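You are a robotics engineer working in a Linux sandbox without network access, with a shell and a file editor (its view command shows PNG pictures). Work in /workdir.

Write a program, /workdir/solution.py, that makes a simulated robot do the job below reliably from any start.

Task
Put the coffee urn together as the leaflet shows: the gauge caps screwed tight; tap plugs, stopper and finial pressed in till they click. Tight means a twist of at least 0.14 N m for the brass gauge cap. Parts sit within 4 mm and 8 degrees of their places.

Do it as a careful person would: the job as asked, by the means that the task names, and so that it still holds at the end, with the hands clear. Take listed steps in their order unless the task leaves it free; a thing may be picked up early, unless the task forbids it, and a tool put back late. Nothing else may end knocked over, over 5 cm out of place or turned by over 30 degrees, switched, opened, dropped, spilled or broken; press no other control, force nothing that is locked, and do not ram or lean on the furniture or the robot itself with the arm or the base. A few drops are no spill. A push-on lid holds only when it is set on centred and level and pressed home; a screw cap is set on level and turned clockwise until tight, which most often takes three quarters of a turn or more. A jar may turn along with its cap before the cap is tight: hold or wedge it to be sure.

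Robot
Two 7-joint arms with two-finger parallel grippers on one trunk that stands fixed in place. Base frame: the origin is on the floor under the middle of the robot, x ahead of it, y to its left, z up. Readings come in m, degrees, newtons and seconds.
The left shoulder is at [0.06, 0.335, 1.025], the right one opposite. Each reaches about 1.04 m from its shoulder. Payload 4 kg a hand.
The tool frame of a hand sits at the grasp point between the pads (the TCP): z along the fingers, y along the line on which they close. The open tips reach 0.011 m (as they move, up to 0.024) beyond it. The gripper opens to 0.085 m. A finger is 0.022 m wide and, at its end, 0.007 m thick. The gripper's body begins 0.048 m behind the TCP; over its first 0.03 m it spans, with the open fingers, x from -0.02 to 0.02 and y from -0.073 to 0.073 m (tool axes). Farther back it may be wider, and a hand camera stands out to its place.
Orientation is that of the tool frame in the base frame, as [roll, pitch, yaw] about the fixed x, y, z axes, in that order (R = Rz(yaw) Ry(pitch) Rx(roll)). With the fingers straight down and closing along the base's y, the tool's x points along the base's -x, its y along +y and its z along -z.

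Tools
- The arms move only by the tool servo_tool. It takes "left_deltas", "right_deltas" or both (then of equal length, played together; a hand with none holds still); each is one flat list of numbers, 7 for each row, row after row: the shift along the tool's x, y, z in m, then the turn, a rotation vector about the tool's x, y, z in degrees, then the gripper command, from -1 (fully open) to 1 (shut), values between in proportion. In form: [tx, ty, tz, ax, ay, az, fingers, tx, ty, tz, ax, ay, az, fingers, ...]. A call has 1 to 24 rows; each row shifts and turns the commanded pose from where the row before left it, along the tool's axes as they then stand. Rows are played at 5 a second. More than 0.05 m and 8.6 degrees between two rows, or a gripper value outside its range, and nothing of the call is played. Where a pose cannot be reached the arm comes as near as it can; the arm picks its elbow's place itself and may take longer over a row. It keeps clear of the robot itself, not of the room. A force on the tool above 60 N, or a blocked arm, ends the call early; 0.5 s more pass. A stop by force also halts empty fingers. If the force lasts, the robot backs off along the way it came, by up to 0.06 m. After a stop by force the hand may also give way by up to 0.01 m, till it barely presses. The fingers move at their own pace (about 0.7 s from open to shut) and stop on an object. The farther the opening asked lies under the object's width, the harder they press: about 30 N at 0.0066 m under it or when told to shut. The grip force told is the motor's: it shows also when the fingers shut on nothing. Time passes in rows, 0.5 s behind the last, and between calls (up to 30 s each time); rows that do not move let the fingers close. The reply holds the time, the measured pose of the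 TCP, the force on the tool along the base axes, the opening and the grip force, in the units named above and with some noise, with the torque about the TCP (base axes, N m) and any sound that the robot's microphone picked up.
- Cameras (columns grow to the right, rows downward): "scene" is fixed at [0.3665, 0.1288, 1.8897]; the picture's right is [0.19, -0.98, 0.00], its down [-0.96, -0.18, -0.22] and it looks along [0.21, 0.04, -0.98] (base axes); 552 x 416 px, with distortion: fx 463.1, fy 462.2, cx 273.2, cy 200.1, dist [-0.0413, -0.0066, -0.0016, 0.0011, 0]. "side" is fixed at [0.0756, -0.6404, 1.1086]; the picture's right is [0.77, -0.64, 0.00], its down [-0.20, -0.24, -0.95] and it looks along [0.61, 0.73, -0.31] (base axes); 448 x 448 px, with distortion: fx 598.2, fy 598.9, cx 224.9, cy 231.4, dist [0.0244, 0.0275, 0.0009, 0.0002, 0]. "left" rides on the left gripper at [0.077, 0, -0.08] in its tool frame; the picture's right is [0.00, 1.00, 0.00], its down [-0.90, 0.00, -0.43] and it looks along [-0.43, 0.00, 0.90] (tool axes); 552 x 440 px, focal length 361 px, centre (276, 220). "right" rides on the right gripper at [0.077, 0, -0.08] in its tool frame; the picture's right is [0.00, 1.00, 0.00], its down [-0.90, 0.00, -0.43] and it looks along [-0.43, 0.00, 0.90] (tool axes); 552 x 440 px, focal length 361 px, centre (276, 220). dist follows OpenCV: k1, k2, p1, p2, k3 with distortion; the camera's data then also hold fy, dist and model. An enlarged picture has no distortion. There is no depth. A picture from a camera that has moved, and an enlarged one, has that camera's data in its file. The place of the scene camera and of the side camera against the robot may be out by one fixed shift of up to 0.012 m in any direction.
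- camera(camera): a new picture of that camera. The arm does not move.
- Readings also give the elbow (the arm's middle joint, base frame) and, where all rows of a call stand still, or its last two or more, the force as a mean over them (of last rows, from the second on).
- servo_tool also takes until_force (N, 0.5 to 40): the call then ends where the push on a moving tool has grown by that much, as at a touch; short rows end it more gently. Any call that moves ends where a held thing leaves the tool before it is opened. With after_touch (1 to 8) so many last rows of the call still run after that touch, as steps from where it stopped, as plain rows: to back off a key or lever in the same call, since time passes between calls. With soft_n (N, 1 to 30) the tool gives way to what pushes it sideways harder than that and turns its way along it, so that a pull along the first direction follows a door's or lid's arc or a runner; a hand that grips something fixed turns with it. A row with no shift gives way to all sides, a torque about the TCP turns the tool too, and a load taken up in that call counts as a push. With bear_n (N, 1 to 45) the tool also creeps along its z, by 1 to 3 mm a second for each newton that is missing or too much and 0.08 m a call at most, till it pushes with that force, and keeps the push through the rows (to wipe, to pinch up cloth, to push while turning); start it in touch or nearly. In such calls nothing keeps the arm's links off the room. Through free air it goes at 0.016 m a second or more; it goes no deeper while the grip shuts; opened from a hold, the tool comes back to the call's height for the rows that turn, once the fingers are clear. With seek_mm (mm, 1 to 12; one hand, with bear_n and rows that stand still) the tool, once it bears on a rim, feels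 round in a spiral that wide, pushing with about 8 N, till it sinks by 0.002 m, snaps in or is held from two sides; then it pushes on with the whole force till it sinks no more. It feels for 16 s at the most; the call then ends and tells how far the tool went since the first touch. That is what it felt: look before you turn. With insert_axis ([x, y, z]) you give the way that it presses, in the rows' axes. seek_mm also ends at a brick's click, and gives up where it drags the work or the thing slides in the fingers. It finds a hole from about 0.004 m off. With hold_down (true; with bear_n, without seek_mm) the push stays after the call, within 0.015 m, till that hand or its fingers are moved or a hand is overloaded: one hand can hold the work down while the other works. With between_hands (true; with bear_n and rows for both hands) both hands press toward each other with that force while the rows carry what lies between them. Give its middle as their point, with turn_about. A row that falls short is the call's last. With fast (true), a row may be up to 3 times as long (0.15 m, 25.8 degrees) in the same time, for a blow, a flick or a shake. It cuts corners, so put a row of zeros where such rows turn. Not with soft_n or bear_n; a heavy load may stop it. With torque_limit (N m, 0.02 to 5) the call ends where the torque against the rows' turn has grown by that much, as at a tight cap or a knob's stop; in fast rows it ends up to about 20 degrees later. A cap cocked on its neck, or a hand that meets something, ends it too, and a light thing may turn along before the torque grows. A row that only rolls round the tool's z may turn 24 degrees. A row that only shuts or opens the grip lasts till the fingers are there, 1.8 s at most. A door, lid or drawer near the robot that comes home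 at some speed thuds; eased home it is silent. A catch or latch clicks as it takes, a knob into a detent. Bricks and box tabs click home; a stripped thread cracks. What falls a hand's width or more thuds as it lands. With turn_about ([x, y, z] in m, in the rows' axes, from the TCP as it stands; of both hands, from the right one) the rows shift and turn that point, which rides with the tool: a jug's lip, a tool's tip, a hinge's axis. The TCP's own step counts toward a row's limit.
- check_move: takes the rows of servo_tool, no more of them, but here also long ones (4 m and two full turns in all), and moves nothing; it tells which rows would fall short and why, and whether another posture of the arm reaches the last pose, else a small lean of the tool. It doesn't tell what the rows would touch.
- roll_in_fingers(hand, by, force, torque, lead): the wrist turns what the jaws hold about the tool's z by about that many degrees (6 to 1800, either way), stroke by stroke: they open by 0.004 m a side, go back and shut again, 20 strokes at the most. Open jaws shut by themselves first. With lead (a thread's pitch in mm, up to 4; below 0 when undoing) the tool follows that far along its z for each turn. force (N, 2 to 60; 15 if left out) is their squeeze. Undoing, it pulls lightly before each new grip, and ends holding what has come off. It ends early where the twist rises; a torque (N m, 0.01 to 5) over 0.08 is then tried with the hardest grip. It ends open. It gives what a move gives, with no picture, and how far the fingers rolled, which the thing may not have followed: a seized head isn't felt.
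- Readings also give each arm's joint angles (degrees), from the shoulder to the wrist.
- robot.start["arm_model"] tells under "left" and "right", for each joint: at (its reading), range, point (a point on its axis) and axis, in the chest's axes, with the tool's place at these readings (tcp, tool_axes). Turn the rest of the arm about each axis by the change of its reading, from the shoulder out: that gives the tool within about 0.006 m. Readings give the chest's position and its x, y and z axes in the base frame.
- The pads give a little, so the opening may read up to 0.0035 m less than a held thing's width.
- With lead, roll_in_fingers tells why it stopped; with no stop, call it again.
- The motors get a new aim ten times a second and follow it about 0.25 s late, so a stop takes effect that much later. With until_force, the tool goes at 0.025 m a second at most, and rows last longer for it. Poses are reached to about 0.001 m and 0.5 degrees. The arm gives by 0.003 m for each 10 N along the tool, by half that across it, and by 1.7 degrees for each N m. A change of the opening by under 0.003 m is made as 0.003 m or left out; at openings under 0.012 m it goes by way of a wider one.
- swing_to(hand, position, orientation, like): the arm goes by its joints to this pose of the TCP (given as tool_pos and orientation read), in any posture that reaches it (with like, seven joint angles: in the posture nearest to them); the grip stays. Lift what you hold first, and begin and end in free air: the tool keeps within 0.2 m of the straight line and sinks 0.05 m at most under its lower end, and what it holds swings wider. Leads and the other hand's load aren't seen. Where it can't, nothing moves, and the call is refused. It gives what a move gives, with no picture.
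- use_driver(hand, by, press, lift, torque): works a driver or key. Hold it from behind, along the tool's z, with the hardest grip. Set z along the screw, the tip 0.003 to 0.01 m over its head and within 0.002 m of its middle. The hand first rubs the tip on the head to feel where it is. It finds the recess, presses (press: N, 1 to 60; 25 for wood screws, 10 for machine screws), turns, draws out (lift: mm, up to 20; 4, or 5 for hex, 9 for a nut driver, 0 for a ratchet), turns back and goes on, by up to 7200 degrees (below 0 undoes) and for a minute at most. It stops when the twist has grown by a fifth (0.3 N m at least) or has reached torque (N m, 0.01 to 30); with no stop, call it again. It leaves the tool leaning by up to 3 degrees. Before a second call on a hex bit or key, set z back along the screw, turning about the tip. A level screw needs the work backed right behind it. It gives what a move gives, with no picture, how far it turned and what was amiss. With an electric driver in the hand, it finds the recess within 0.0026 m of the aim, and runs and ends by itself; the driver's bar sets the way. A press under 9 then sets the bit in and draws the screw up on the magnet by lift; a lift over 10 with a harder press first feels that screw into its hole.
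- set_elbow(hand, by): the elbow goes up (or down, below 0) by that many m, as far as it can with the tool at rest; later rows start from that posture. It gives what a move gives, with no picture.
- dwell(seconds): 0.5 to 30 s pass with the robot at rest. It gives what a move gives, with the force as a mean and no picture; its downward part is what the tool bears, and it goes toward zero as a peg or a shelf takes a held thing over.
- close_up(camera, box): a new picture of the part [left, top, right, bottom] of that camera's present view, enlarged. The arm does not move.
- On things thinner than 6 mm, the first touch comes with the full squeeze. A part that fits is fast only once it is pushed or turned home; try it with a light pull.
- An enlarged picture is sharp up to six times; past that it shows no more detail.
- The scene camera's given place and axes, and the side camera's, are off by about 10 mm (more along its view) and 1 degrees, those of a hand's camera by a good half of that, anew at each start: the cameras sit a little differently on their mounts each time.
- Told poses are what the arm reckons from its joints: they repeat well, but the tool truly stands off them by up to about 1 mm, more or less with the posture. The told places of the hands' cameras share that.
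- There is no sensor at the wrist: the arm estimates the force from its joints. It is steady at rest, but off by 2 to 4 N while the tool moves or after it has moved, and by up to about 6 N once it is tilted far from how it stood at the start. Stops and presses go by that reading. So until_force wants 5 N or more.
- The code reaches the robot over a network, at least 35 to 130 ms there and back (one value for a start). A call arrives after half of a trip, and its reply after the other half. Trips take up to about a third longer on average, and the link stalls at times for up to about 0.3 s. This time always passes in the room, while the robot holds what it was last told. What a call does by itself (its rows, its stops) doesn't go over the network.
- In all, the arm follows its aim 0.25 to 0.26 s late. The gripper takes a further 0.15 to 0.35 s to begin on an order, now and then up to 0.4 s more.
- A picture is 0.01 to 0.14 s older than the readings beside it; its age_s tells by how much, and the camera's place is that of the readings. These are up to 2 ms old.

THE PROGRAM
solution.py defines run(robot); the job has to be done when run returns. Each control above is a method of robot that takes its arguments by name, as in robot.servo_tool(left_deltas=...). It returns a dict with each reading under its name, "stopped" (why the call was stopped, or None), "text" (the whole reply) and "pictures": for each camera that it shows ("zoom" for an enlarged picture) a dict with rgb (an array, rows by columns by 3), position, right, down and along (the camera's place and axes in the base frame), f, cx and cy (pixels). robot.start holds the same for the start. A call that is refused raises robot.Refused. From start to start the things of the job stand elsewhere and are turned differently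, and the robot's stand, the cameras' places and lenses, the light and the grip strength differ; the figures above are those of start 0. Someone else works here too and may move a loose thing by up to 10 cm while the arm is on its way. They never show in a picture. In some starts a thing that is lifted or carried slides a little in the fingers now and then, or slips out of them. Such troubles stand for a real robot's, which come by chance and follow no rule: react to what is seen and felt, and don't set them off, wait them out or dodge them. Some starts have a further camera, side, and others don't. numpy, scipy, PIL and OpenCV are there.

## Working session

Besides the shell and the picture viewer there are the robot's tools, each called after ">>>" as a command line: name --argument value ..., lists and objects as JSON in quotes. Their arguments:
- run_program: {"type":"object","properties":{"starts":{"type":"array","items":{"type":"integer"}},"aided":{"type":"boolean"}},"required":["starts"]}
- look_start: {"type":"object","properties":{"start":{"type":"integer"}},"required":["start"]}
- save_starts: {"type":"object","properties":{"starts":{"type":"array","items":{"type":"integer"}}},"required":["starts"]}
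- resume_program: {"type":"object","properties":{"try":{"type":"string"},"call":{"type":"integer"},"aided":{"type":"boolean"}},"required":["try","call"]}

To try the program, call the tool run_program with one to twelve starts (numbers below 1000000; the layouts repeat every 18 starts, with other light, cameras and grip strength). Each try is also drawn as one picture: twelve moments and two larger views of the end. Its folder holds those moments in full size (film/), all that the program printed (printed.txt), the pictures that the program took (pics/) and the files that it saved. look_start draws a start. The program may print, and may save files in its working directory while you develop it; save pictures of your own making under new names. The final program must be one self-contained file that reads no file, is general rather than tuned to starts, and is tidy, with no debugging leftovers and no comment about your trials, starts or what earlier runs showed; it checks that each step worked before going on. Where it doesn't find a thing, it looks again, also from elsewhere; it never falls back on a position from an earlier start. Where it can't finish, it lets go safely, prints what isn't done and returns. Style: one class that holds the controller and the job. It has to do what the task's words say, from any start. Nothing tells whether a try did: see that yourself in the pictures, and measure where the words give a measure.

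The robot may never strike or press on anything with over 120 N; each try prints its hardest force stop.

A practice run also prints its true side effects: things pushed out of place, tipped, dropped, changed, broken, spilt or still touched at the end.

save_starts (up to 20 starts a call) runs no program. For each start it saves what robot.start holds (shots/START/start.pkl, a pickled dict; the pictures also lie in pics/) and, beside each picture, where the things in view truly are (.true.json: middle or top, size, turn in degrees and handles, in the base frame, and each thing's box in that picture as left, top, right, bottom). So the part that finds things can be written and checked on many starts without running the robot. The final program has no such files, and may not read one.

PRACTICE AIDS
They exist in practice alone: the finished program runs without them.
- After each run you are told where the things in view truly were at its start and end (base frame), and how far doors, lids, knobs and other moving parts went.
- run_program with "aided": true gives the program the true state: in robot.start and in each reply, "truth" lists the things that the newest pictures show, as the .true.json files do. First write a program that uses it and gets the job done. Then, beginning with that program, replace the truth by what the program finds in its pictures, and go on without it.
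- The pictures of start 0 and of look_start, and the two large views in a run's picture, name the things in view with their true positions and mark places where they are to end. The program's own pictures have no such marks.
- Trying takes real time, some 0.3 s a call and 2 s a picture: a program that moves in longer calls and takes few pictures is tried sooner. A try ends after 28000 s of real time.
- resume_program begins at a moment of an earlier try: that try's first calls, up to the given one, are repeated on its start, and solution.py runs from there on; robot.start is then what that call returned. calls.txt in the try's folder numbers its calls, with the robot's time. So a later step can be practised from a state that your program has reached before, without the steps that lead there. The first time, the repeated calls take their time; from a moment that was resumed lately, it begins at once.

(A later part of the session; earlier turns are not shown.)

```bash
cd /workdir; wc -l src/*.py dev/*.py; cat src/a_geometry.py src/b_models.py
```

```text
   205 src/a_geometry.py
   246 src/b_models.py
   323 src/c_vision.py
   464 src/d_robot.py
   445 src/e_job.py
   105 dev/b2.py
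    36 dev/ba.py
    72 dev/base.py
    26 dev/c1.py
    16 dev/c2.py
    26 dev/c3.py
     9 dev/c4.py
    15 dev/c5.py
    14 dev/c6.py
    27 dev/d1.py
    44 dev/drop.py
    13 dev/e1.py
    41 dev/e2.py
    15 dev/e3.py
    21 dev/e4.py
     5 dev/ed.py
    17 dev/f1.py
    13 dev/f2.py
    30 dev/f3.py
    17 dev/g1.py
    19 dev/g2.py
    14 dev/g3.py
   100 dev/geo.py
    11 dev/h1.py
    17 dev/h2.py
    12 dev/h3.py
    44 dev/hooks.py
    23 dev/lg.py
    32 dev/m1.py
    52 dev/m2.py
    27 dev/m3.py
    16 dev/m4.py
     5 dev/m5.py
    41 dev/m6.py
    15 dev/mount.py
    12 dev/mount2.py
    38 dev/off.py
    36 dev/p1.py
    38 dev/p2.py
    37 dev/p3.py
    20 dev/r1.py
    19 dev/s1.py
    28 dev/sim.py
     9 dev/t1.py
     7 dev/t2.py
    21 dev/t3.py
    21 dev/t4.py
    14 dev/t5.py
    12 dev/t6.py
    20 dev/t7.py
    15 dev/u1.py
    24 dev/u2.py
    28 dev/u3.py
     7 dev/x0.py
    29 dev/x1.py
    17 dev/x2.py
    21 dev/y1.py
  3146 total
import functools
import itertools
import re
from types import SimpleNamespace

import cv2
import numpy as np
from scipy.optimize import least_squares
from scipy.spatial.transform import Rotation

UP = np.array([0.0, 0.0, 1.0])


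# ---------------------------------------------------------------- poses (4 x 4 matrices, mm)

def pose_of(position=(0, 0, 0), rotation=None):
    pose = np.eye(4)
    pose[:3, 3] = position
    if rotation is not None:
        pose[:3, :3] = rotation
    return pose


def turned(degrees):
    """Rotation matrix of a rotation vector given in degrees."""
    return cv2.Rodrigues(np.radians(np.asarray(degrees, float)))[0]


def upright(x=0.0, y=0.0, z=0.0, yaw=0.0):
    return pose_of((x, y, z), turned(UP * yaw))


def nudged(pose, change, pivot=(0, 0, 0)):
    """The pose shifted and turned about a pivot, all six numbers along its own axes."""
    rotation = turned(change[3:])
    return pose @ pose_of(np.add(change[:3], pivot) - rotation @ pivot, rotation)


def shifted(pose, offset):
    return pose_of(offset) @ pose


def inverse(pose):
    return pose_of(-pose[:3, 3] @ pose[:3, :3], pose[:3, :3].T)


def apply(pose, points):
    return np.asarray(points, float) @ pose[:3, :3].T + pose[:3, 3]


def yaw_of(pose):
    return np.degrees(np.arctan2(pose[1, 0], pose[0, 0]))


def lean_of(pose):
    return np.degrees(np.arccos(np.clip(pose[2, 2], -1, 1)))


def gap_between(a, b):
    """Distance (mm) and angle (degrees) from one pose to another."""
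    turn = Rotation.from_matrix(a[:3, :3].T @ b[:3, :3])
    return np.linalg.norm(a[:3, 3] - b[:3, 3]), np.degrees(turn.magnitude())


def hand_axes(heading, tilt):
    """Fingers down and tilted toward the heading, with the camera on the far, upper side."""
    return turned(UP * heading) @ turned((0, -tilt, 0)) @ np.diag([1.0, -1.0, -1.0])


# ---------------------------------------------------------------- shapes

def shape(rings=(), bands=(), lines=(), sides=(), dome=(), tubes=(), boxes=(), colour=None, spots=()):
    """A thing in its own frame, with the origin under its middle and z up.

    Seen as edges: rings (z, radius[, x, y]), bands (rings that show only from the side), lines (from, to), and
    the outlines of round sides (z0, radius0, z1, radius1) and of a smooth dome through rings (z, radius).
    Solid: tubes (z0, z1, outer, inner[, x, y]) and boxes (x0, x1, y0, y1, z0, z1).
    The spots are points of its surface that show its colour.
    """
    def table(rows, width):
        return np.array([tuple(r) + (0,) * (width - len(r)) for r in rows], float).reshape(-1, width)
    return SimpleNamespace(rings=table(rings, 4), bands=table(bands, 4), lines=np.array(lines, float).reshape(-1, 2, 3),
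                           sides=table(sides, 4), dome=table([p for ring in dome for p in circle(*ring, 20)], 3),
                           tubes=table(tubes, 6), boxes=table(boxes, 6), colour=colour, spots=table(spots, 3), warp=np.eye(4))


def altered(record, **changes):
    return SimpleNamespace(**{**vars(record), **changes})


def warped(form, warp):
    """How a shape looks once it is squeezed or turned (4 x 4) within its frame."""
    return altered(form, warp=warp, spots=apply(warp, form.spots))


def circle(z, radius, count=12):
    angles = np.arange(count) * 2 * np.pi / count
    return [(radius * np.cos(a), radius * np.sin(a), z) for a in angles]


def frame(x0, x1, y0, y1, z):
    corners = [(x0, y0, z), (x1, y0, z), (x1, y1, z), (x0, y1, z)]
    return [(corners[i - 1], corners[i]) for i in range(4)]


def lathe(profile, bore=None, rings=(), **more):
    """A round thing from its profile of (z, radius) pairs; a bore is (z0, z1, radius)."""
    sides = [(*a, *b) for a, b in zip(profile, profile[1:]) if b[0] > a[0]]
    tubes = []
    for z0, r0, z1, r1 in sides:
        steps = np.linspace((z0, r0), (z1, r1), 2 + int(abs(r1 - r0) // 6))
        for (low, a), (high, b) in zip(steps, steps[1:]):
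            hollow = bore is not None and bore[0] <= (low + high) / 2 <= bore[1]
            tubes.append((low, high, min(a, b), bore[2] if hollow else 0))
    mouths = [(z, bore[2]) for z in bore[:2]] if bore else []
    return shape(rings=[*profile, *mouths, *rings], sides=sides, tubes=tubes, **more)


def block(x, y, z0, z1):
    """The edges of a box that reaches x and y to either side."""
    return (frame(-x, x, -y, y, z0) + frame(-x, x, -y, y, z1)
            + [((a, b, z0), (a, b, z1)) for a in (-x, x) for b in (-y, y)])


def edge_points(form, eye, spacing):
    """Points along the edges of a shape as seen from the eye, and the edges' directions."""
    points, directions, lines = [], [], list(form.lines)
    eye = apply(np.linalg.inv(form.warp), eye)
    for z, radius, x, y in [*form.rings, *(form.bands if np.hypot(*eye[:2]) > 0.3 * abs(eye[2]) else ())]:
        count = int(np.clip(2 * np.pi * radius / spacing, 16, 120))
        angles = (np.arange(count) + 0.5) * 2 * np.pi / count
        points.append(np.c_[x + radius * np.cos(angles), y + radius * np.sin(angles), np.full(count, z)])
        directions.append(np.c_[-np.sin(angles), np.cos(angles), np.zeros(count)])
    if len(form.dome):
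        rays = (form.dome - eye) @ np.linalg.svd(eye[None])[2].T
        hull = cv2.convexHull((1000 * rays[:, 1:] / rays[:, :1]).astype(np.float32), returnPoints=False)[:, 0]
        lines += zip(form.dome[hull], form.dome[np.roll(hull, 1)])
    for z0, r0, z1, r1 in form.sides:
        cosine = (r0 + (r1 - r0) * (eye[2] - z0) / (z1 - z0)) / max(np.hypot(*eye[:2]), 1e-6)
        if abs(cosine) < 0.95:
            for a in np.arctan2(eye[1], eye[0]) + np.array([-1, 1]) * np.arccos(cosine):
                lines.append(np.array([(r * np.cos(a), r * np.sin(a), z) for z, r in ((z0, r0), (z1, r1))]))
    for start, end in lines:
        length = np.linalg.norm(end - start)
        along = (end - start) / length
        sight = (eye - start) / np.linalg.norm(eye - start)
        count = int(np.clip(length * np.linalg.norm(np.cross(along, sight)) / spacing + 0.5, 0, 50))
        points.append(start + np.outer((np.arange(count) + 0.5) / max(count, 1), end - start))
        directions.append(np.tile(along, (count, 1)))
    return apply(form.warp, np.vstack(points)), np.vstack(directions) @ form.warp[:3, :3].T


def hidden(form, points, eye, margin):
    """Which points the shape's solids, grown by the margin, hide from the eye."""
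    points = apply(np.linalg.inv(form.warp), points)
    rays = apply(np.linalg.inv(form.warp), eye) - points
    rays = np.where(np.abs(rays) < 1e-9, 1e-9, rays)
    result = np.zeros(len(points), bool)
    for z0, z1, outer, inner, x, y in form.tubes:
        ends = (np.array([[z0 - margin], [z1 + margin]]) - points[:, 2]) / rays[:, 2]
        first, last = np.maximum(ends.min(0), 0), np.minimum(ends.max(0), 1)
        flat, way = points[:, :2] - (x, y), rays[:, :2]
        nearest = np.clip(-(flat * way).sum(1) / (way * way).sum(1), first, last)
        radii = np.linalg.norm(flat + np.array([first, nearest, last])[..., None] * way, axis=2)
        result |= (first < last) & (radii[1] < outer + margin) & (radii.max(0) > (inner - margin) * (inner > 0))
    for box in form.boxes:
        ends = (np.array([box[0::2] - margin, box[1::2] + margin])[:, None] - points) / rays
        result |= np.maximum(ends.min(0).max(1), 0) < np.minimum(ends.max(0).min(1), 1)
    return result


def skin(form, spacing):
    """Points all over the surface of the shape's solids."""
    def spread(low, high):
        return np.linspace(low, high, 2 + int((high - low) // spacing))
    points = []
    for z0, z1, outer, _, x, y in form.tubes:
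        points += [np.add(circle(z, outer, 8 + int(6 * outer // spacing)), (x, y, 0)) for z in spread(z0, z1)]
    for box in form.boxes:
        cells = np.stack(np.meshgrid(*(spread(*box[k:k + 2]) for k in (0, 2, 4))), -1).reshape(-1, 3)
        points.append(cells[((cells == box[0::2]) | (cells == box[1::2])).any(1)])
    return np.vstack(points)


def gaps_to(form, points, within):
    """For each of the shape's solids its distance from the nearest point, below zero where one lies inside."""
    ends = np.r_[form.boxes, [(x - r, x + r, y - r, y + r, z0, z1) for z0, z1, r, _, x, y in form.tubes] or np.zeros((0, 6))]
    points = points[((points > ends[:, 0::2].min(0) - within) & (points < ends[:, 1::2].max(0) + within)).all(1)]
    if len(points) == 0:
        return []
    beyond = [np.maximum(box[0::2] - points, points - box[1::2]) for box in form.boxes]
    for z0, z1, outer, inner, x, y in form.tubes:
        radii = np.hypot(points[:, 0] - x, points[:, 1] - y)
        beyond.append(np.c_[np.maximum(radii - outer, inner - radii if inner else -outer),
                            np.maximum(z0 - points[:, 2], points[:, 2] - z1)])
    return [(np.linalg.norm(np.maximum(b, 0), axis=1) + np.minimum(b.max(1), 0)).min() for b in beyond]


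def between(start, end, step, turn_step=8.0):
    """Poses in even steps along the straight way from start to end, the start left out."""
    turn = Rotation.from_matrix(start[:3, :3].T @ end[:3, :3]).as_rotvec(degrees=True)
    shift = end[:3, 3] - start[:3, 3]
    count = int(max(np.linalg.norm(shift) / step, np.linalg.norm(turn) / turn_step)) + 1
    return [pose_of(start[:3, 3] + share * shift, start[:3, :3] @ turned(share * turn))
            for share in np.arange(1, count + 1) / count]


EDGE_CONTRAST = 0.035
EDGE_NOISE = 0.5

# Ranges of log(red / green), log(green / blue) and log(brightness), all against the table's white.
COLOURS = {
    'brass': ((0.08, 0.36), (0.35, 9), (-1.6, 9)), 'wood': ((0.08, 0.36), (0.2, 1.0), (-1.2, 9)),
    'orange': ((0.36, 1.0), (0.5, 9), (-1.4, 9)), 'red': ((0.85, 9), (-0.5, 1.0), (-1.4, 9)),
    'blue': ((-9, -0.1), (-9, -0.3), (-1.4, 9)), 'black': ((-9, 9), (-9, 9), (-9, -1.2)),
    'grey': ((-0.12, 0.12), (-0.2, 0.12), (-3, 9)), 'green': ((-0.4, -0.025), (-0.1, 0.4), (-1.4, 9))}


def tip_of(width):
    """How far the finger tips reach beyond the TCP at this opening."""
    return 24.3 - 57.15 + np.sqrt(57.15 ** 2 - (width / 2 - 6.2) ** 2)


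def strip_border(width, inset):
    """Points round the light strip on each finger's side, so far inside its border."""
    border = [(y, z) for y in (1.8 + inset, 7.1 - inset) for z in range(-35, -14, 4)]
    border += [(y, inset - 37.25) for y in (3, 4, 5, 6)]
    return np.array([(10.5, side * (width / 2 + y), tip_of(width) + z) for y, z in border for side in (-1, 1)])


def gripper_shape(width):
    """The fingers with their links, and the whole hand with its camera and wrist, in the tool frame."""
    tip, half = tip_of(width), width / 2
    finger = [(-10.8, 10.8, half, half + 7, tip - 37.5, tip), (-9, 9, half, half + 13, tip - 37.5, tip - 6),
              (-14, 14, half + 8, half + 20, tip - 42, tip - 28), (-14, 14, half + 3, half + 31, tip - 58, tip - 40),
              (-19, 19, 0, 62 + 0.13 * width, -100, -62), (-19, 19, half + 3, 48 + 0.25 * width, -66, tip - 56)]
    fingers = finger + [(x0, x1, -y1, -y0, z0, z1) for x0, x1, y0, y1, z0, z1 in finger]
    body = [(-20, 20, -38, 38, -100, -48), (-55, 38, -38, 38, -145, -83), (38, 99, -24, 24, -125, -83),
            (-46, 80, -46, 46, -180, -140), (-48, 48, -48, 48, -350, -180)]
    strip = [((y, -37), (y, -7)) for y in (1.8, 7.1)] + [((2, z), (6.5, z)) for z in (-37.25, -2.55)]
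    lines = [[(10.5, side * (half + y), tip + z) for y, z in line] for line in strip for side in (-1, 1)]
    return shape(lines=lines, boxes=fingers), shape(boxes=fingers + body)


GAUGES = [(-94, 40), (-94, -40)]
TAPS = [(-150, 40), (-150, -40)]
FILLER = (0, -99)

URN = shape(
    rings=[(198, 76.4), (198, 73.2), (196.5, 71.55), (190, 57.8), (187.7, 55.7)]
    + [(*ring, *at) for at in GAUGES for ring in ((195, 9.6), (195, 7.9), (193.6, 6.6), (116, 10.6), (116, 8.65))]
    + [(*ring, *at) for at in TAPS for ring in ((108, 12.2), (108, 7.65), (106.6, 6.56))]
    + [(*ring, *FILLER) for ring in ((186, 15), (186, 12.27), (184.6, 11.15))],
    lines=[((-190, -70, z), (-190, 70, z)) for z in (0,)]
    + [((-188, y, z), (-110, y, z)) for y in (-76.6, 76.6) for z in (0, 12)],
    tubes=[(0, 190, 75, 58), (190, 198, 76.4, 73.2), (151, 186, 15, 12.3, *FILLER)]
    + [(*tube, *at) for at in GAUGES for tube in ((183, 195, 9.6, 7.9), (167, 183, 11.6, 6.7), (92, 116, 10.6, 8.7))]
    + [(*tube, *at) for at in TAPS for tube in ((80, 108, 12.2, 7.7), (67, 80, 5, 0))],
    boxes=[(-190, -60, -76.6, 76.6, 0, 4), (-190, -109, 71.5, 76.6, 0, 12), (-190, -109, -76.6, -71.5, 0, 12),
           (-113, -109, -76.6, 76.6, 0, 12), (-140, -60, 34, 46, 88, 100), (-140, -60, -46, -34, 88, 100)])


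def plug_shape(colour):
    handle = [((x, -16, 41.75), (x, 16, 41.75)) for x in (-3.6, 3.6)]
    handle += [((-2.5, y, 41.75), (2.5, y, 41.75)) for y in (-17.75, 17.75)]
    handle += [((x, y, 25), (x, y, 40)) for x in (-3.6, 3.6) for y in (-17.75, 17.75)]
    handle += [((x, y, 23.3), (x, y + 7, 23.3)) for x in (-3.6, 3.6) for y in (-16, 9)]
    return lathe([(0, 6), (18, 6), (18, 8.5), (22, 8.5)], lines=handle, boxes=[(-3.6, 3.6, -17.75, 17.75, 23.3, 41.75)],
                 colour=colour, spots=[(x, y, z) for y in (-12, -4, 4, 12) for x, z in ((0, 42), (-4, 33), (4, 33))])


SHAPES = {
    'urn': URN,
    'rack': shape(lines=block(22.5, 100, 0, 25), boxes=[(-22.5, 22.5, -100, 100, 0, 25)], colour='wood',
                  spots=[(x, y, 25) for x in (-15, 15) for y in range(-90, 91, 20)]),
    'tray': shape(lines=block(70, 36, 0, 20) + frame(-67, 67, -33, 33, 20) + frame(-67, 67, -33, 33, 3),
                  boxes=[(-70, 70, -36, 36, 0, 3), (-70, 70, -36, -33, 0, 20), (-70, 70, 33, 36, 0, 20),
                         (-70, -67, -36, 36, 0, 20), (67, 70, -36, 36, 0, 20)],
                  colour='grey', spots=[(x, y, 3) for y in (-20, 0, 20) for x in (-50, -25, 0, 25, 50)]),
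    'grid': shape(lines=block(32, 66, 0, 10), boxes=[(-32, 32, -66, 66, 0, 10), (-12, 12, -3, 3, 10, 28)],
                  colour='black', spots=[(x, y, 10) for x in (-29, 0, 29) for y in range(-63, 64, 21)]),
    'blue plug': plug_shape('blue'),
    'red plug': plug_shape('red'),
    'glass': lathe([(0.5, 5.9), (104, 5.9)], bands=[(z, 6.4) for z in (22, 37.5, 53, 68, 83)],
                   colour='green', spots=circle(105, 4.5, 8) + circle(95, 6, 6)),
    'seal': lathe([(0, 9.35), (9, 9.35)], bore=(0, 8.3, 6.5), colour='orange',
                  spots=circle(9, 8) + circle(4.5, 9.4)),
    'cap': lathe([(0, 13.75), (26.3, 13.7), (28, 12.3)], bore=(0, 26, 10.3), colour='brass',
                 spots=circle(28, 8) + circle(14, 14) + circle(0, 12)),
    'stopper': lathe([(0, 10.2), (12, 10.4), (12, 15), (25, 15), (28, 12)], colour='black',
                     spots=circle(28, 8) + circle(19, 15) + circle(0, 6)),
    'pot': lathe([(0, 54), (100, 54), (100, 63), (103, 63), (103, 54), (120, 54)], bore=(3, 118.6, 50.5),
                 colour='grey', spots=circle(103, 59) + circle(3, 30)),
    'basket': lathe([(0, 46.8), (45, 47), (45, 55.85), (48, 55.85), (48, 47), (61, 47)], bore=(38, 59.8, 43.9),
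                    rings=[(38, 36.7)], colour='brass', spots=circle(48, 53) + circle(25, 47)),
    'spreader': lathe([(0, 41.55), (2, 41.55), (2, 3.3), (7, 3.3), (7, 9), (23, 9), (25.5, 7)], colour='black',
                      spots=circle(25.5, 4, 6) + circle(16, 9, 6)),
    'lid': lathe([(0.5, 70), (35.8, 70), (52, 52), (62, 12.3), (78, 12.3), (80, 10.5), (80, 4), (90, 4)],
                 colour='black', spots=circle(80, 8, 6) + circle(70, 12.3, 6)),
    'finial': shape(rings=[(0, 9), (0, 4.5), (13, 9)], sides=[(0, 9, 13, 9)],
                    dome=[(13, 9), (19, 12.2), (26, 11.5), (33.8, 6), (37, 0)],
                    tubes=[(0, 17, 9, 0), (17, 25, 11.3, 0), (18.5, 20, 12.1, 0), (25, 31, 7.5, 0), (31, 36, 2, 0)],
                    colour='brass', spots=circle(29, 9) + circle(7, 9.1)),
}
COUNTS = {kind: 2 if kind in ('glass', 'seal', 'cap') else 1 for kind in SHAPES}
RACK_FEET = {'glass': 5, 'blue plug': 7, 'red plug': 7}
RACK_HOLES = {75: 'glass', 28: 'glass', -22: 'blue plug', -78: 'red plug'}
OBLONG = ('rack', 'tray', 'grid', 'blue plug', 'red plug')
WIDE = ('tray', 'grid', 'pot', 'basket', 'spreader', 'lid')
REVERSIBLE = ('glass', 'seal')
FLAT = ('tray', 'grid', 'spreader', 'lid')

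# The angles from upright at which a part that has fallen over can come to rest.
LEANS = {'blue plug': (102,), 'red plug': (102,), 'glass': (90,), 'seal': (90,), 'cap': (90, 180),
         'stopper': (66, 90, 180), 'pot': (85,), 'basket': (79,), 'finial': (80,)}


def handling(width, low, back, tilts, entry, spots=((0, 0),), spare=(13, 7), lift=25, slide=0, short=0,
             clicks=False, squeeze=0):
    """How a part is held and put in, in its own frame.

    The fingers close along its y on a spot of this width; the pads' lowest corner is at the height
    low, so far back from the spot. The hand's tilts and spare openings are listed best first. The
    part comes free after the lift, and meets its seat's guides at the entry height; where there is
    no room above the seat, it slides in from so far in front.
    """
    return SimpleNamespace(**locals())


HANDLING = {
    'tray': handling(3, 8, 10, (8, 0), 8, spots=((0, -34.5), (0, 34.5)), spare=(20, 12), slide=80, short=4.5),
    'grid': handling(6, 12, 2, (50,), 16, spare=(18, 12), slide=80),
    'blue plug': handling(36, 24, 3, (45,), 18, spare=(7,), lift=35, clicks=True),
    'red plug': handling(36, 24, 3, (45,), 18, spare=(7,), lift=35, clicks=True),
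    'glass': handling(12, 94, 1.5, (35, 25, 45), 92, lift=35),
    'seal': handling(18.7, 1, 2, (22, 30, 40), 13, squeeze=13),
    'cap': handling(27.6, 12, 4, (25, 35, 45), 16),
    'stopper': handling(29.6, 13.5, 3, (30, 40, 20), 12, clicks=True),
    'pot': handling(5, 105, 6, (30, 40, 20), 104, spots=((0, 52.2), (0, -52.2)), spare=(17,)),
    'basket': handling(3.5, 50, 4, (30, 40, 20), 45, spots=((0, 45.5), (0, -45.5)), spare=(17,)),
    'spreader': handling(18, 9, 5, (20, 30), 23),
    'lid': handling(24.6, 64, 2, (35, 45, 25), 38),
    'finial': handling(24.5, 10, 2, (35, 45, 25, 55), 11, clicks=True),
}

# The leaflet's steps in their order: the part, what it goes on, and its seat there.
LEAFLET = [
    ('tray', 'urn', upright(-150, 0, 4, -90)), ('grid', 'tray', upright(0, 0, 4, 90)),
    ('blue plug', 'urn', upright(*TAPS[0], 90)), ('red plug', 'urn', upright(*TAPS[1], 90)),
    *((kind, 'urn', upright(*at, z)) for kind, z in (('glass', 103), ('seal', 195), ('cap', 190)) for at in GAUGES),
    ('stopper', 'urn', upright(*FILLER, 174)), ('pot', 'urn', upright(z=90)), ('basket', 'urn', upright(z=165)),
    ('spreader', 'basket', upright(z=38)), ('lid', 'urn', upright(z=190)), ('finial', 'lid', upright(z=80)),
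]
TRIES_ASIDE = [(0, 0, 0), (0, 0, 0), (-2, 0, 0), (2, 0, 0), (0, 2, 0), (0, -2, 0)]
CAP_TRAVEL = 4
CAP_LEAST_TURN = 500
CAP_PITCH = 1.5
CAP_TORQUE = 0.28

TABLE = SimpleNamespace(x=(490, 960), y=(-350, 680), z=720)
MIDDLE = 110
SHOULDERS = {'left': np.array([60, 335, 1025]), 'right': np.array([60, -335, 1025])}
SIDES = {'left': 1, 'right': -1}
EASY_POSTURE = [0, 20, 0, 100, 0, 50, 0]
FREE_HEIGHT = 1120

# Viewpoints over a hand's half of the table: x, distance from the middle, height, heading and tilt.
VIEWPOINTS = [(600, 275, 490, 0, 30), (620, 0, 500, 0, 30), (760, 260, 460, 0, 25), (660, 400, 440, -60, 40),
              (520, 250, 440, 0, 25), (780, 60, 480, -10, 32)]

# The loose things in the order of the search, and the likeness from which each is taken as found.
SURE = {'grid': 0.6, 'basket': 0.5, 'pot': 0.42, 'lid': 0.38, 'spreader': 0.42, 'tray': 0.38, 'rack': 0.3, 'blue plug': 0.33,
        'red plug': 0.33, 'glass': 0.17, 'stopper': 0.45, 'cap': 0.4, 'finial': 0.5, 'seal': 0.45}
SURE_FALLEN = 0.3
RIVALS = {'cap': [('finial', -0.15)], 'finial': [('cap', 0.15)]}


@functools.lru_cache(maxsize=None)
def hand_skin(width):
    return skin(gripper_shape(width)[1], 6)


@functools.lru_cache(maxsize=None)
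def skin_of(kind):
    return skin(SHAPES[kind], 5)


@functools.lru_cache(maxsize=None)
def middle_of(kind):
    return UP * skin_of(kind)[:, 2].max() / 2


@functools.lru_cache(maxsize=None)
def radius_of(kind):
    return np.linalg.norm(skin_of(kind) - middle_of(kind), axis=1).max()


def search_step(kind):
    """The step (mm) of a first search for a part that may lie in any way."""
    return np.clip(radius_of(kind) / 9, 2.2, 4.5)


def orientations(kind):
    """Rotations that cover the ways in which a part may lie, near enough to one another for a first search."""
    apart = np.degrees(2.4 * search_step(kind) / radius_of(kind))
    most, tilt = (30, 15) if kind in FLAT else (90 if kind in REVERSIBLE else 180, apart)
    for lean in np.linspace(0, most, int(np.ceil(most / tilt)) + 1):
        for heading in np.linspace(0, 2 * np.pi, 1 + int(360 * np.sin(np.radians(lean)) / tilt), endpoint=False):
            for spin in np.arange(0, 180, apart) if kind in OBLONG else [0]:
                yield turned((lean * np.cos(heading), lean * np.sin(heading), 0)) @ turned(UP * spin)


def resting(kind, lean):
    """The pose of a part that rests with this lean on a level floor, with its middle over the origin."""
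    rotation = turned((0, lean, 0))
    return pose_of((-rotation[0] @ middle_of(kind), 0, -(skin_of(kind) @ rotation[2]).min()), rotation)


def swing_of(kind, pose):
    """The turn about the vertical (degrees) that moves a part's ends by a millimetre; zero if no turn shows."""
    if kind not in OBLONG and abs(pose[2, 2]) > 0.95:
        return 0.0
    return np.degrees(1 / np.hypot(*pose[:2, :3] @ (skin_of(kind) - middle_of(kind)).T).max())


def spins(kind, pose):
    """The poses in which a part looks the same as in this one."""
    poses = [pose]
    if kind in REVERSIBLE and lean_of(pose) > 45:
        poses.append(nudged(pose, (0, 0, 0, 0, 180, 0), middle_of(kind)))
    return [pose @ upright(yaw=yaw) for pose in poses for yaw in range(0, 360, 180 if kind in OBLONG else 15)]


def grips(kind, final):
    """Ways to hold a part, with the tool's pose in the part's frame; only the final ones can put it in its seat."""
    how, middle = HANDLING[kind], middle_of(kind)

    def grip(cost, axes, spot, on_pad, width=how.width):
        pose = pose_of(spot - axes @ np.add(on_pad, UP * tip_of(width)), axes)
        return SimpleNamespace(cost=cost, pose=pose, width=width, squeeze=how.squeeze * (width == how.width))

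    for rank, tilt in enumerate(how.tilts):
        for x, y in how.spots:
            yield grip(1.5 * rank, hand_axes(0, tilt), (x - how.back, y, how.low), (-11, 0, 0))
    for cost, depth in () if kind in WIDE else ((40, 7), (43, 4.3), (46, 1.5)):
        for tilt in (90, 75) if final else ():
            yield grip(cost + (90 - tilt) / 5, hand_axes(0, tilt), UP * (how.low + 11), -UP * depth)
        for tilt in () if final else (0, 90, -90, 150, -120, 135, -135, 180):
            yield grip(cost, hand_axes(0, tilt), middle, -UP * depth)
        if not final and middle[2] < 30:
            yield grip(cost + 10, hand_axes(0, 90) @ turned(UP * 90), middle, -UP * depth, 2 * middle[2])
```

```bash
cd /workdir; cat src/c_vision.py
```

```text
# ---------------------------------------------------------------- finding shapes in pictures

def developed(rgb, white):
    """A picture's tones for finding edges, and its hues. The fourth tone is the faint green by which glass shows."""
    logs = np.log((cv2.GaussianBlur(rgb.astype(np.float32), (0, 0), 0.7) + 6) / (white + 6))
    hues = np.dstack([logs[..., 0] - logs[..., 1], logs[..., 1] - logs[..., 2], logs.max(2)])
    green = np.clip(-0.03 - hues[..., 0], 0, 0.08) * np.clip(hues[..., 2] + 1.4, 0, 1)
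    tone = np.dstack([np.sqrt(rgb / 255 + 0.01), 2 * green]).astype(np.float32)
    return dict(rgb=rgb, hues=hues, tone=tone, smooth=cv2.GaussianBlur(tone, (0, 0), 0.7), fields={})


def eye_of(view):
    return apply(view.tool, view.mount[:3, 3])


def pixels(view, pose, points):
    seen = apply(inverse(view.tool @ view.mount) @ pose, points)
    return view.centre + view.f * seen[..., :2] / np.maximum(seen[..., 2:], 1.0)


def pixel_size(view, pose):
    """Millimetres for a pixel at the place of the pose."""
    return max(apply(inverse(view.tool @ view.mount), pose[:3, 3])[2], 60.0) / view.f


def sample(image, places):
    """The image at places (..., ..., 2); zero outside it."""
    return cv2.remap(image, (places - 0.5).astype(np.float32), None, cv2.INTER_LINEAR)


def screened(points, eye, others, margin):
    """Which points any of the others, given as (shape, pose) and grown by the margin, hide from the eye."""
    result = np.zeros(len(points), bool)
    for form, pose in others:
        result |= hidden(form, apply(inverse(pose), points), apply(inverse(pose), eye), margin)
    return result


def in_sight(view, form, pose, points, others):
    """Which points of the shape show in the picture; others are (shape, pose) that may hide them."""
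    places = pixels(view, pose, points)
    framed = ((places > 4) & (places < np.array(view.tone.shape[1::-1]) - 4)).all(1)
    screens = [(form, pose), (view.gripper, view.tool), *others]
    return framed & ~screened(apply(pose, points), eye_of(view), screens, -0.4)


def outline(view, form, pose, spacing, others=()):
    """The edge points of the shape that show in the picture, and their normals there."""
    eye = apply(inverse(pose), eye_of(view))
    points, directions = edge_points(form, eye, spacing)
    seen = in_sight(view, form, pose, points, others)
    points, directions = points[seen], directions[seen]
    along = pixels(view, pose, points + 0.1 * directions) - pixels(view, pose, points)
    along /= np.linalg.norm(along, axis=1, keepdims=True) + 1e-12
    return points, along[:, ::-1] * (1, -1)


def edge_field(view, step):
    """Edge direction (as a doubled angle) times a saturating strength, for a search in steps of so many pixels."""
    step = round(max(step, 0.7) * 2) / 2
    if step not in view.fields:
        sigma = max(0.7, step / 3)
        tone = cv2.GaussianBlur(view.tone, (0, 0), sigma)
        gx, gy = (cv2.Sobel(tone, cv2.CV_32F, dx, 1 - dx, scale=(sigma + 0.5) / 8) for dx in (1, 0))
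        xx, yy, xy = ((a * b).sum(2) for a, b in ((gx, gx), (gy, gy), (gx, gy)))
        field = np.dstack([xx - yy, 2 * xy]) / (xx + yy + EDGE_CONTRAST ** 2)[..., None]
        view.fields[step] = cv2.GaussianBlur(field, (0, 0), step / 2.5)
    return view.fields[step]


def match(view, form, pose, shifts, step, others=()):
    """How well the picture's edges agree with the shape at the pose, for each shift along its axes."""
    scale = pixel_size(view, pose)
    points, normals = outline(view, form, pose, max(2 * step, 4 * scale), others)
    if len(points) < 12:
        return np.zeros(len(shifts))
    doubled = np.c_[normals[:, 0] ** 2 - normals[:, 1] ** 2, 2 * normals[:, 0] * normals[:, 1]]
    found = sample(edge_field(view, step / scale), pixels(view, pose, points + shifts[:, None]))
    return np.einsum('snk,nk->s', found, doubled) / len(points)


def colour_mask(view, colour):
    """One where the picture shows the colour, zero elsewhere."""
    if colour not in view.fields:
        low, high = np.array(COLOURS[colour]).T
        view.fields[colour] = ((view.hues > low) & (view.hues < high)).all(2).astype(np.float32)
    return view.fields[colour]


def tint(view, form, pose, shifts, others=()):
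    """The share of the shape's spots that show its colour, for each shift along its axes."""
    spots = form.spots[in_sight(view, form, pose, form.spots, others)]
    if len(spots) == 0:
        return np.ones(len(shifts))
    return sample(colour_mask(view, form.colour), pixels(view, pose, spots + shifts[:, None])).mean(1)


def agreement(view, form, pose, shifts, step, others=()):
    """How well edges and colours together bear out the shape, for each shift along its axes."""
    return match(view, form, pose, shifts, step, others) * (1 + tint(view, form, pose, shifts, others))


def grid(reach, step):
    """Shifts up to the reach along each of three axes."""
    axes = [np.arange(-(r // step), r // step + 1) * step for r in reach]
    return np.stack(np.meshgrid(*axes), -1).reshape(-1, 3).astype(float)


def scan(view, form, anchors, shifts, step, others=(), peaks=1):
    """The likeliest poses of the shape around each anchor (shifts along the base's axes), the best first."""
    found = []
    for anchor in anchors:
        own = shifts @ anchor[:3, :3]
        share = tint(view, form, anchor, own, others)
        own, share = own[share > 0.4], share[share > 0.4]
        scores = match(view, form, anchor, own, step, others) * share if len(own) else share
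        for _ in range(peaks):
            if scores.max(initial=0) > 0:
                best = own[scores.argmax()]
                found.append((scores.max(), anchor @ pose_of(best)))
                scores[np.linalg.norm(own - best, axis=1) < 15] = 0
    return sorted(found, key=lambda item: -item[0])


def home_in(view, form, pose, reach, step, turn=(0, 0, 0), others=(), pivot=(0, 0, 0)):
    """The best pose within a reach along the shape's axes and a turn either way, in ever finer steps."""
    reach, turn = np.array(reach, float), np.array(turn, float)
    size = np.linalg.norm(edge_points(form, UP * 1000, 6)[0] - pivot, axis=1).max()
    while True:
        shifts, turn_step = grid(reach, step), np.degrees(1.5 * step / size)
        count = int(np.linalg.norm(turn) / turn_step + 0.5)
        trials = [nudged(pose, np.r_[0, 0, 0, turn * k / max(count, 1)], pivot) for k in range(-count, count + 1)]
        scores = np.array([agreement(view, form, trial, shifts, step, others) for trial in trials])
        best, shift = np.unravel_index(scores.argmax(), scores.shape)
        pose = trials[best] @ pose_of(shifts[shift])
        if step < 1.5 * pixel_size(view, pose) or step < 0.7:
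            return pose
        turn *= min(1, turn_step / (np.linalg.norm(turn) + 1e-9))
        reach, step = np.minimum(reach, 1.01 * step), step / 2


def likeness(view, form, pose, others=()):
    """From 0 to 1: how well the picture's edges and colours bear out the shape at this pose."""
    here = np.zeros((1, 3))
    edges = match(view, form, pose, here, max(1.5 * pixel_size(view, pose), 0.6), others)[0]
    return edges * min(1.0, 0.2 + tint(view, form, pose, here, others)[0])


def share_in_sight(view, form, pose, others=()):
    """The share of the shape's edges that neither the picture's border nor another thing hides."""
    eye = apply(inverse(pose), eye_of(view))
    points = edge_points(form, eye, 4)[0]
    return in_sight(view, form, pose, points, others).sum() / max((~hidden(form, points, eye, -0.4)).sum(), 1)


def nearest_edges(view, form, pose, reach, others=()):
    """For each edge point of the shape, the clearest edge of the picture within reach (mm) across it."""
    scale = pixel_size(view, pose)
    points, normals = outline(view, form, pose, 4 * scale, others)
    if len(points) == 0:
        return SimpleNamespace(points=points, normals=normals, places=normals, scale=scale)
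    places = pixels(view, pose, points)
    width = max(1.5, reach / scale)
    offsets = np.arange(-width - 1, width + 1.01, 0.5)
    across = places[:, None] + offsets[:, None] * normals[:, None]
    along = (normals[:, ::-1] * (1, -1))[:, None]
    profile = sum(sample(view.smooth, across + k * along) for k in (-1.5, 0, 1.5)) / 3
    slope, offsets = np.linalg.norm(profile[:, 2:] - profile[:, :-2], axis=2), offsets[1:-1]
    before, here, after = slope[:, :-2], slope[:, 1:-1], slope[:, 2:]
    merit = np.where((here >= before) & (here > after), here, 0) * np.exp(-(offsets[1:-1] / width) ** 2)
    best = np.arange(len(points)), merit.argmax(1)
    bend = before[best] - 2 * here[best] + after[best] - 1e-9
    offset = offsets[1:-1][best[1]] + np.clip(0.25 * (before[best] - after[best]) / bend, -0.25, 0.25)
    clear = merit.max(1) > 0.6 * EDGE_CONTRAST
    return SimpleNamespace(points=points[clear], normals=normals[clear], scale=scale,
                           places=(places + offset[:, None] * normals)[clear])


def misfit(view, pose, edges):
    """Millimetres by which each edge point lies beside its edge in the picture."""
    return ((pixels(view, pose, edges.points) - edges.places) * edges.normals).sum(1) * edges.scale


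def robust_step(residuals, values, spreads, tolerance):
    """One outlier-proof least-squares step; each value is drawn toward zero by its spread."""
    start = residuals(values)
    free = np.flatnonzero(spreads)
    slopes = np.array([residuals(values + 0.01 * np.eye(len(values))[k]) - start for k in free]).T / 0.01
    prior = 1 / np.asarray(spreads, float)[free] ** 2
    change = np.zeros(len(free))
    for _ in range(8):
        weights = 1 / (1 + ((start + slopes @ change) / tolerance) ** 2) ** 2 / EDGE_NOISE ** 2
        change = -np.linalg.solve((slopes.T * weights) @ slopes + np.diag(prior),
                                  slopes.T @ (weights * start) + prior * values[free])
    values = values.copy()
    values[free] += change
    return values


def refine(views, form, pose, spreads, others=(), pivot=(0, 0, 0), reaches=(1.0, 0.7, 0.5)):
    """The pose fitted to the edges in the pictures; the spreads tell how freely it may shift and turn."""
    def misfits(change):
        return np.concatenate([misfit(view, nudged(pose, change, pivot), own) for view, own in zip(views, edges)])

    change = np.zeros(6)
    for reach in reaches:
        edges = [nearest_edges(view, form, nudged(pose, change, pivot), reach, others) for view in views]
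        if sum(len(own.points) for own in edges) < 8:
            return pose
        change = robust_step(misfits, change, spreads, max(reach, 1.5 * edges[0].scale) / 2)
    return nudged(pose, change, pivot)


def find_fingers(view, width):
    """The pose in which the fingers appear, by their light strips."""
    light, pose, sight = view.smooth[..., :3].mean(2), view.tool, view.mount[:3, 2]

    def contrast(trial, shifts, inset):
        inside, outside = (sample(light, pixels(view, trial, strip_border(width, way) + shifts[:, None]))
                           for way in (inset, -inset))
        return np.clip(inside - outside, -0.1, 0.1).mean(1)

    for reach, step, inset, turns in ((22, 1.5, 1.8, [0]), (4, 0.5, 1.0, np.arange(-2, 2.1, 0.5)),
                                      (1.5, 0.25, 0.4, np.arange(-0.6, 0.7, 0.2))):
        shifts = grid((reach,) * 3, step)
        trials = [nudged(pose, np.r_[0, 0, 0, sight * turn]) for turn in turns]
        scores = np.array([contrast(trial, shifts, inset) for trial in trials])
        best, shift = np.unravel_index(scores.argmax(), scores.shape)
        pose = trials[best] @ pose_of(shifts[shift])
    return refine([altered(view, gripper=shape())], view.gripper, pose, [3, 3, 3, 1, 1, 1], reaches=(0.7, 0.5, 0.4))


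def fit_in_fingers(view, form, known, others, wide):
    """The pose of a held part that may have slid since it was known, and its likeness."""
    spot = apply(inverse(known) @ view.tool, (0, 0, 12))
    sight = spot - apply(inverse(known) @ view.tool, view.mount[:3, 3])
    sight /= np.linalg.norm(sight)
    across = np.cross(sight, (0, 1, 0))
    if wide:
        sway = 2.0 if abs(spot[1]) > 20 else 0.3
        spreads = [2, 0.4, 2, sway, 1.5, sway]
        starts = [home_in(view, form, known, (6, 0, 7.5), 1.5, (0, 0, 0), others, spot),
                  home_in(view, form, known, (4, 0, 4), 2, (3.5 * sway, 0, 0), others, spot)]
    else:
        spreads = [2, 0.4, 2, 0.3, 0.4, 0]
        shifts = np.outer(np.arange(-7, 7.1, 0.5), across)
        starts = [known @ pose_of(shifts[agreement(view, form, known, shifts, 1, others).argmax()])]
    fits = [refine([view], form, pose, spreads, others, spot) for pose in (known, *starts)]
    qualities = [likeness(view, form, pose, others) - 0.04 * (pose is not fits[0]) for pose in fits]
    pose = fits[np.argmax(qualities)]
    if not wide:  # A small part's size in the picture tells too little of its distance.
        pose = pose @ pose_of(sight * (sight @ (apply(inverse(pose) @ known, spot) - spot)))
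    return pose, max(qualities)


def triangulate(first, second, form, pose, depths, others=()):
    """The pose as fitted in the first view, moved along the line of sight to where the second bears it out best."""
    sight = pose[:3, 3] - eye_of(first)
    trials = [shifted(pose, sight / sight[2] * depth) for depth in depths]
    fits = [refine([second], form, trial, [0.4, 0.4, 0.1, 0, 0, 0], others, reaches=(0.5,)) for trial in trials]
    qualities = [likeness(second, form, fit, others) for fit in fits]
    return trials[np.argmax(qualities)], max(qualities)


def plausibility(views, kind, pose, shifts, step, floor):
    """The views' agreement with a part for each shift along its axes, less where it would sink into the floor."""
    sunk = floor - 2 - apply(pose, skin_of(kind))[:, 2].min() - shifts @ pose[2, :3]
    return sum(agreement(view, SHAPES[kind], pose, shifts, step) for view in views) - 0.04 * np.maximum(sunk, 0)


def climb(views, kind, pose, floor):
    """A part's pose, shifted and turned freely in ever finer steps for as long as the views bear it out better."""
    axes = np.eye(3)[:3 if kind in OBLONG else 2]
    step, swing = search_step(kind), np.degrees(1 / radius_of(kind))
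    for _ in range(25):
        shifts, turns = grid((step,) * 3, step), np.r_[[(0, 0, 0)], axes, -axes] * step * swing
        trials = [nudged(pose, np.r_[0, 0, 0, turn], middle_of(kind)) for turn in turns]
        scores = np.array([plausibility(views, kind, trial, shifts, 1.5 * step, floor) for trial in trials])
        best, shift = np.unravel_index(scores.argmax(), scores.shape)
        if scores.max() > scores[0, len(shifts) // 2] + 0.005:
            pose = trials[best] @ pose_of(shifts[shift])
        elif step < 1:
            break
        else:
            step /= 2
    spreads = np.r_[1, 1, 1, swing * axes.sum(0)]
    return refine(views, SHAPES[kind], pose, spreads, pivot=middle_of(kind))


def fit_freely(views, kind, guesses, floor):
    """The pose that two views bear out best, from scored guesses that lack the depth in the first."""
    fits = []
    for score, pose in guesses:
        sight = middle_of(kind) - apply(inverse(pose), eye_of(views[0]))
        shifts = np.outer(np.arange(-1, 1, 0.03) * (radius_of(kind) + 15), sight / np.linalg.norm(sight))
        scores = plausibility(views[1:], kind, pose, shifts, search_step(kind), floor) / 2
        fits.append((score + scores.max(), pose @ pose_of(shifts[scores.argmax()])))
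    poses = [climb(views, kind, pose, floor) for _, pose in sorted(fits, key=lambda fit: -fit[0])[:8]]
    return max(poses, key=lambda pose: plausibility(views, kind, pose, np.zeros((1, 3)), 1, floor)[0])


def calibrate(views, urn_poses, finger_poses=()):
    """The camera's true seat on the hand and the urn's pose, from how urn and fingers appeared in each view."""
    urn_marks = np.array(circle(198, 75, 4) + [(*at, z) for at in GAUGES for z in (116, 195)]
                         + [(*at, 108) for at in TAPS] + [(*FILLER, 186)])
    finger_marks = np.array([(10, y, z) for y in (-46, 46) for z in (-15, 8)])
    first = upright(*urn_poses[0][:3, 3], yaw_of(urn_poses[0]))
    spreads = np.array([7, 7, 7, 0.8, 0.8, 0.8, 30, 30, 30, 0.1, 0.1, 10])

    def errors(view, mount, pose, appeared, marks):
        change = pixels(altered(view, mount=mount), pose, marks) - pixels(view, appeared, marks)
        return change.ravel() * pixel_size(view, appeared @ pose_of(marks.mean(0)))

    def residuals(values):
        mount, urn = nudged(views[0].mount, values[:6]), nudged(first, values[6:])
        return np.concatenate([errors(view, mount, urn, pose, urn_marks) for view, pose in zip(views, urn_poses)]
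                              + [4 * errors(view, mount, view.tool, pose, finger_marks) for view, pose in finger_poses]
                              + [0.5 * values / spreads])

    fit = least_squares(residuals, np.zeros(12), loss='soft_l1', f_scale=1.0)
    return nudged(views[0].mount, fit.x[:6]), nudged(first, fit.x[6:]), np.sqrt(np.mean(fit.fun[:-12] ** 2))
```

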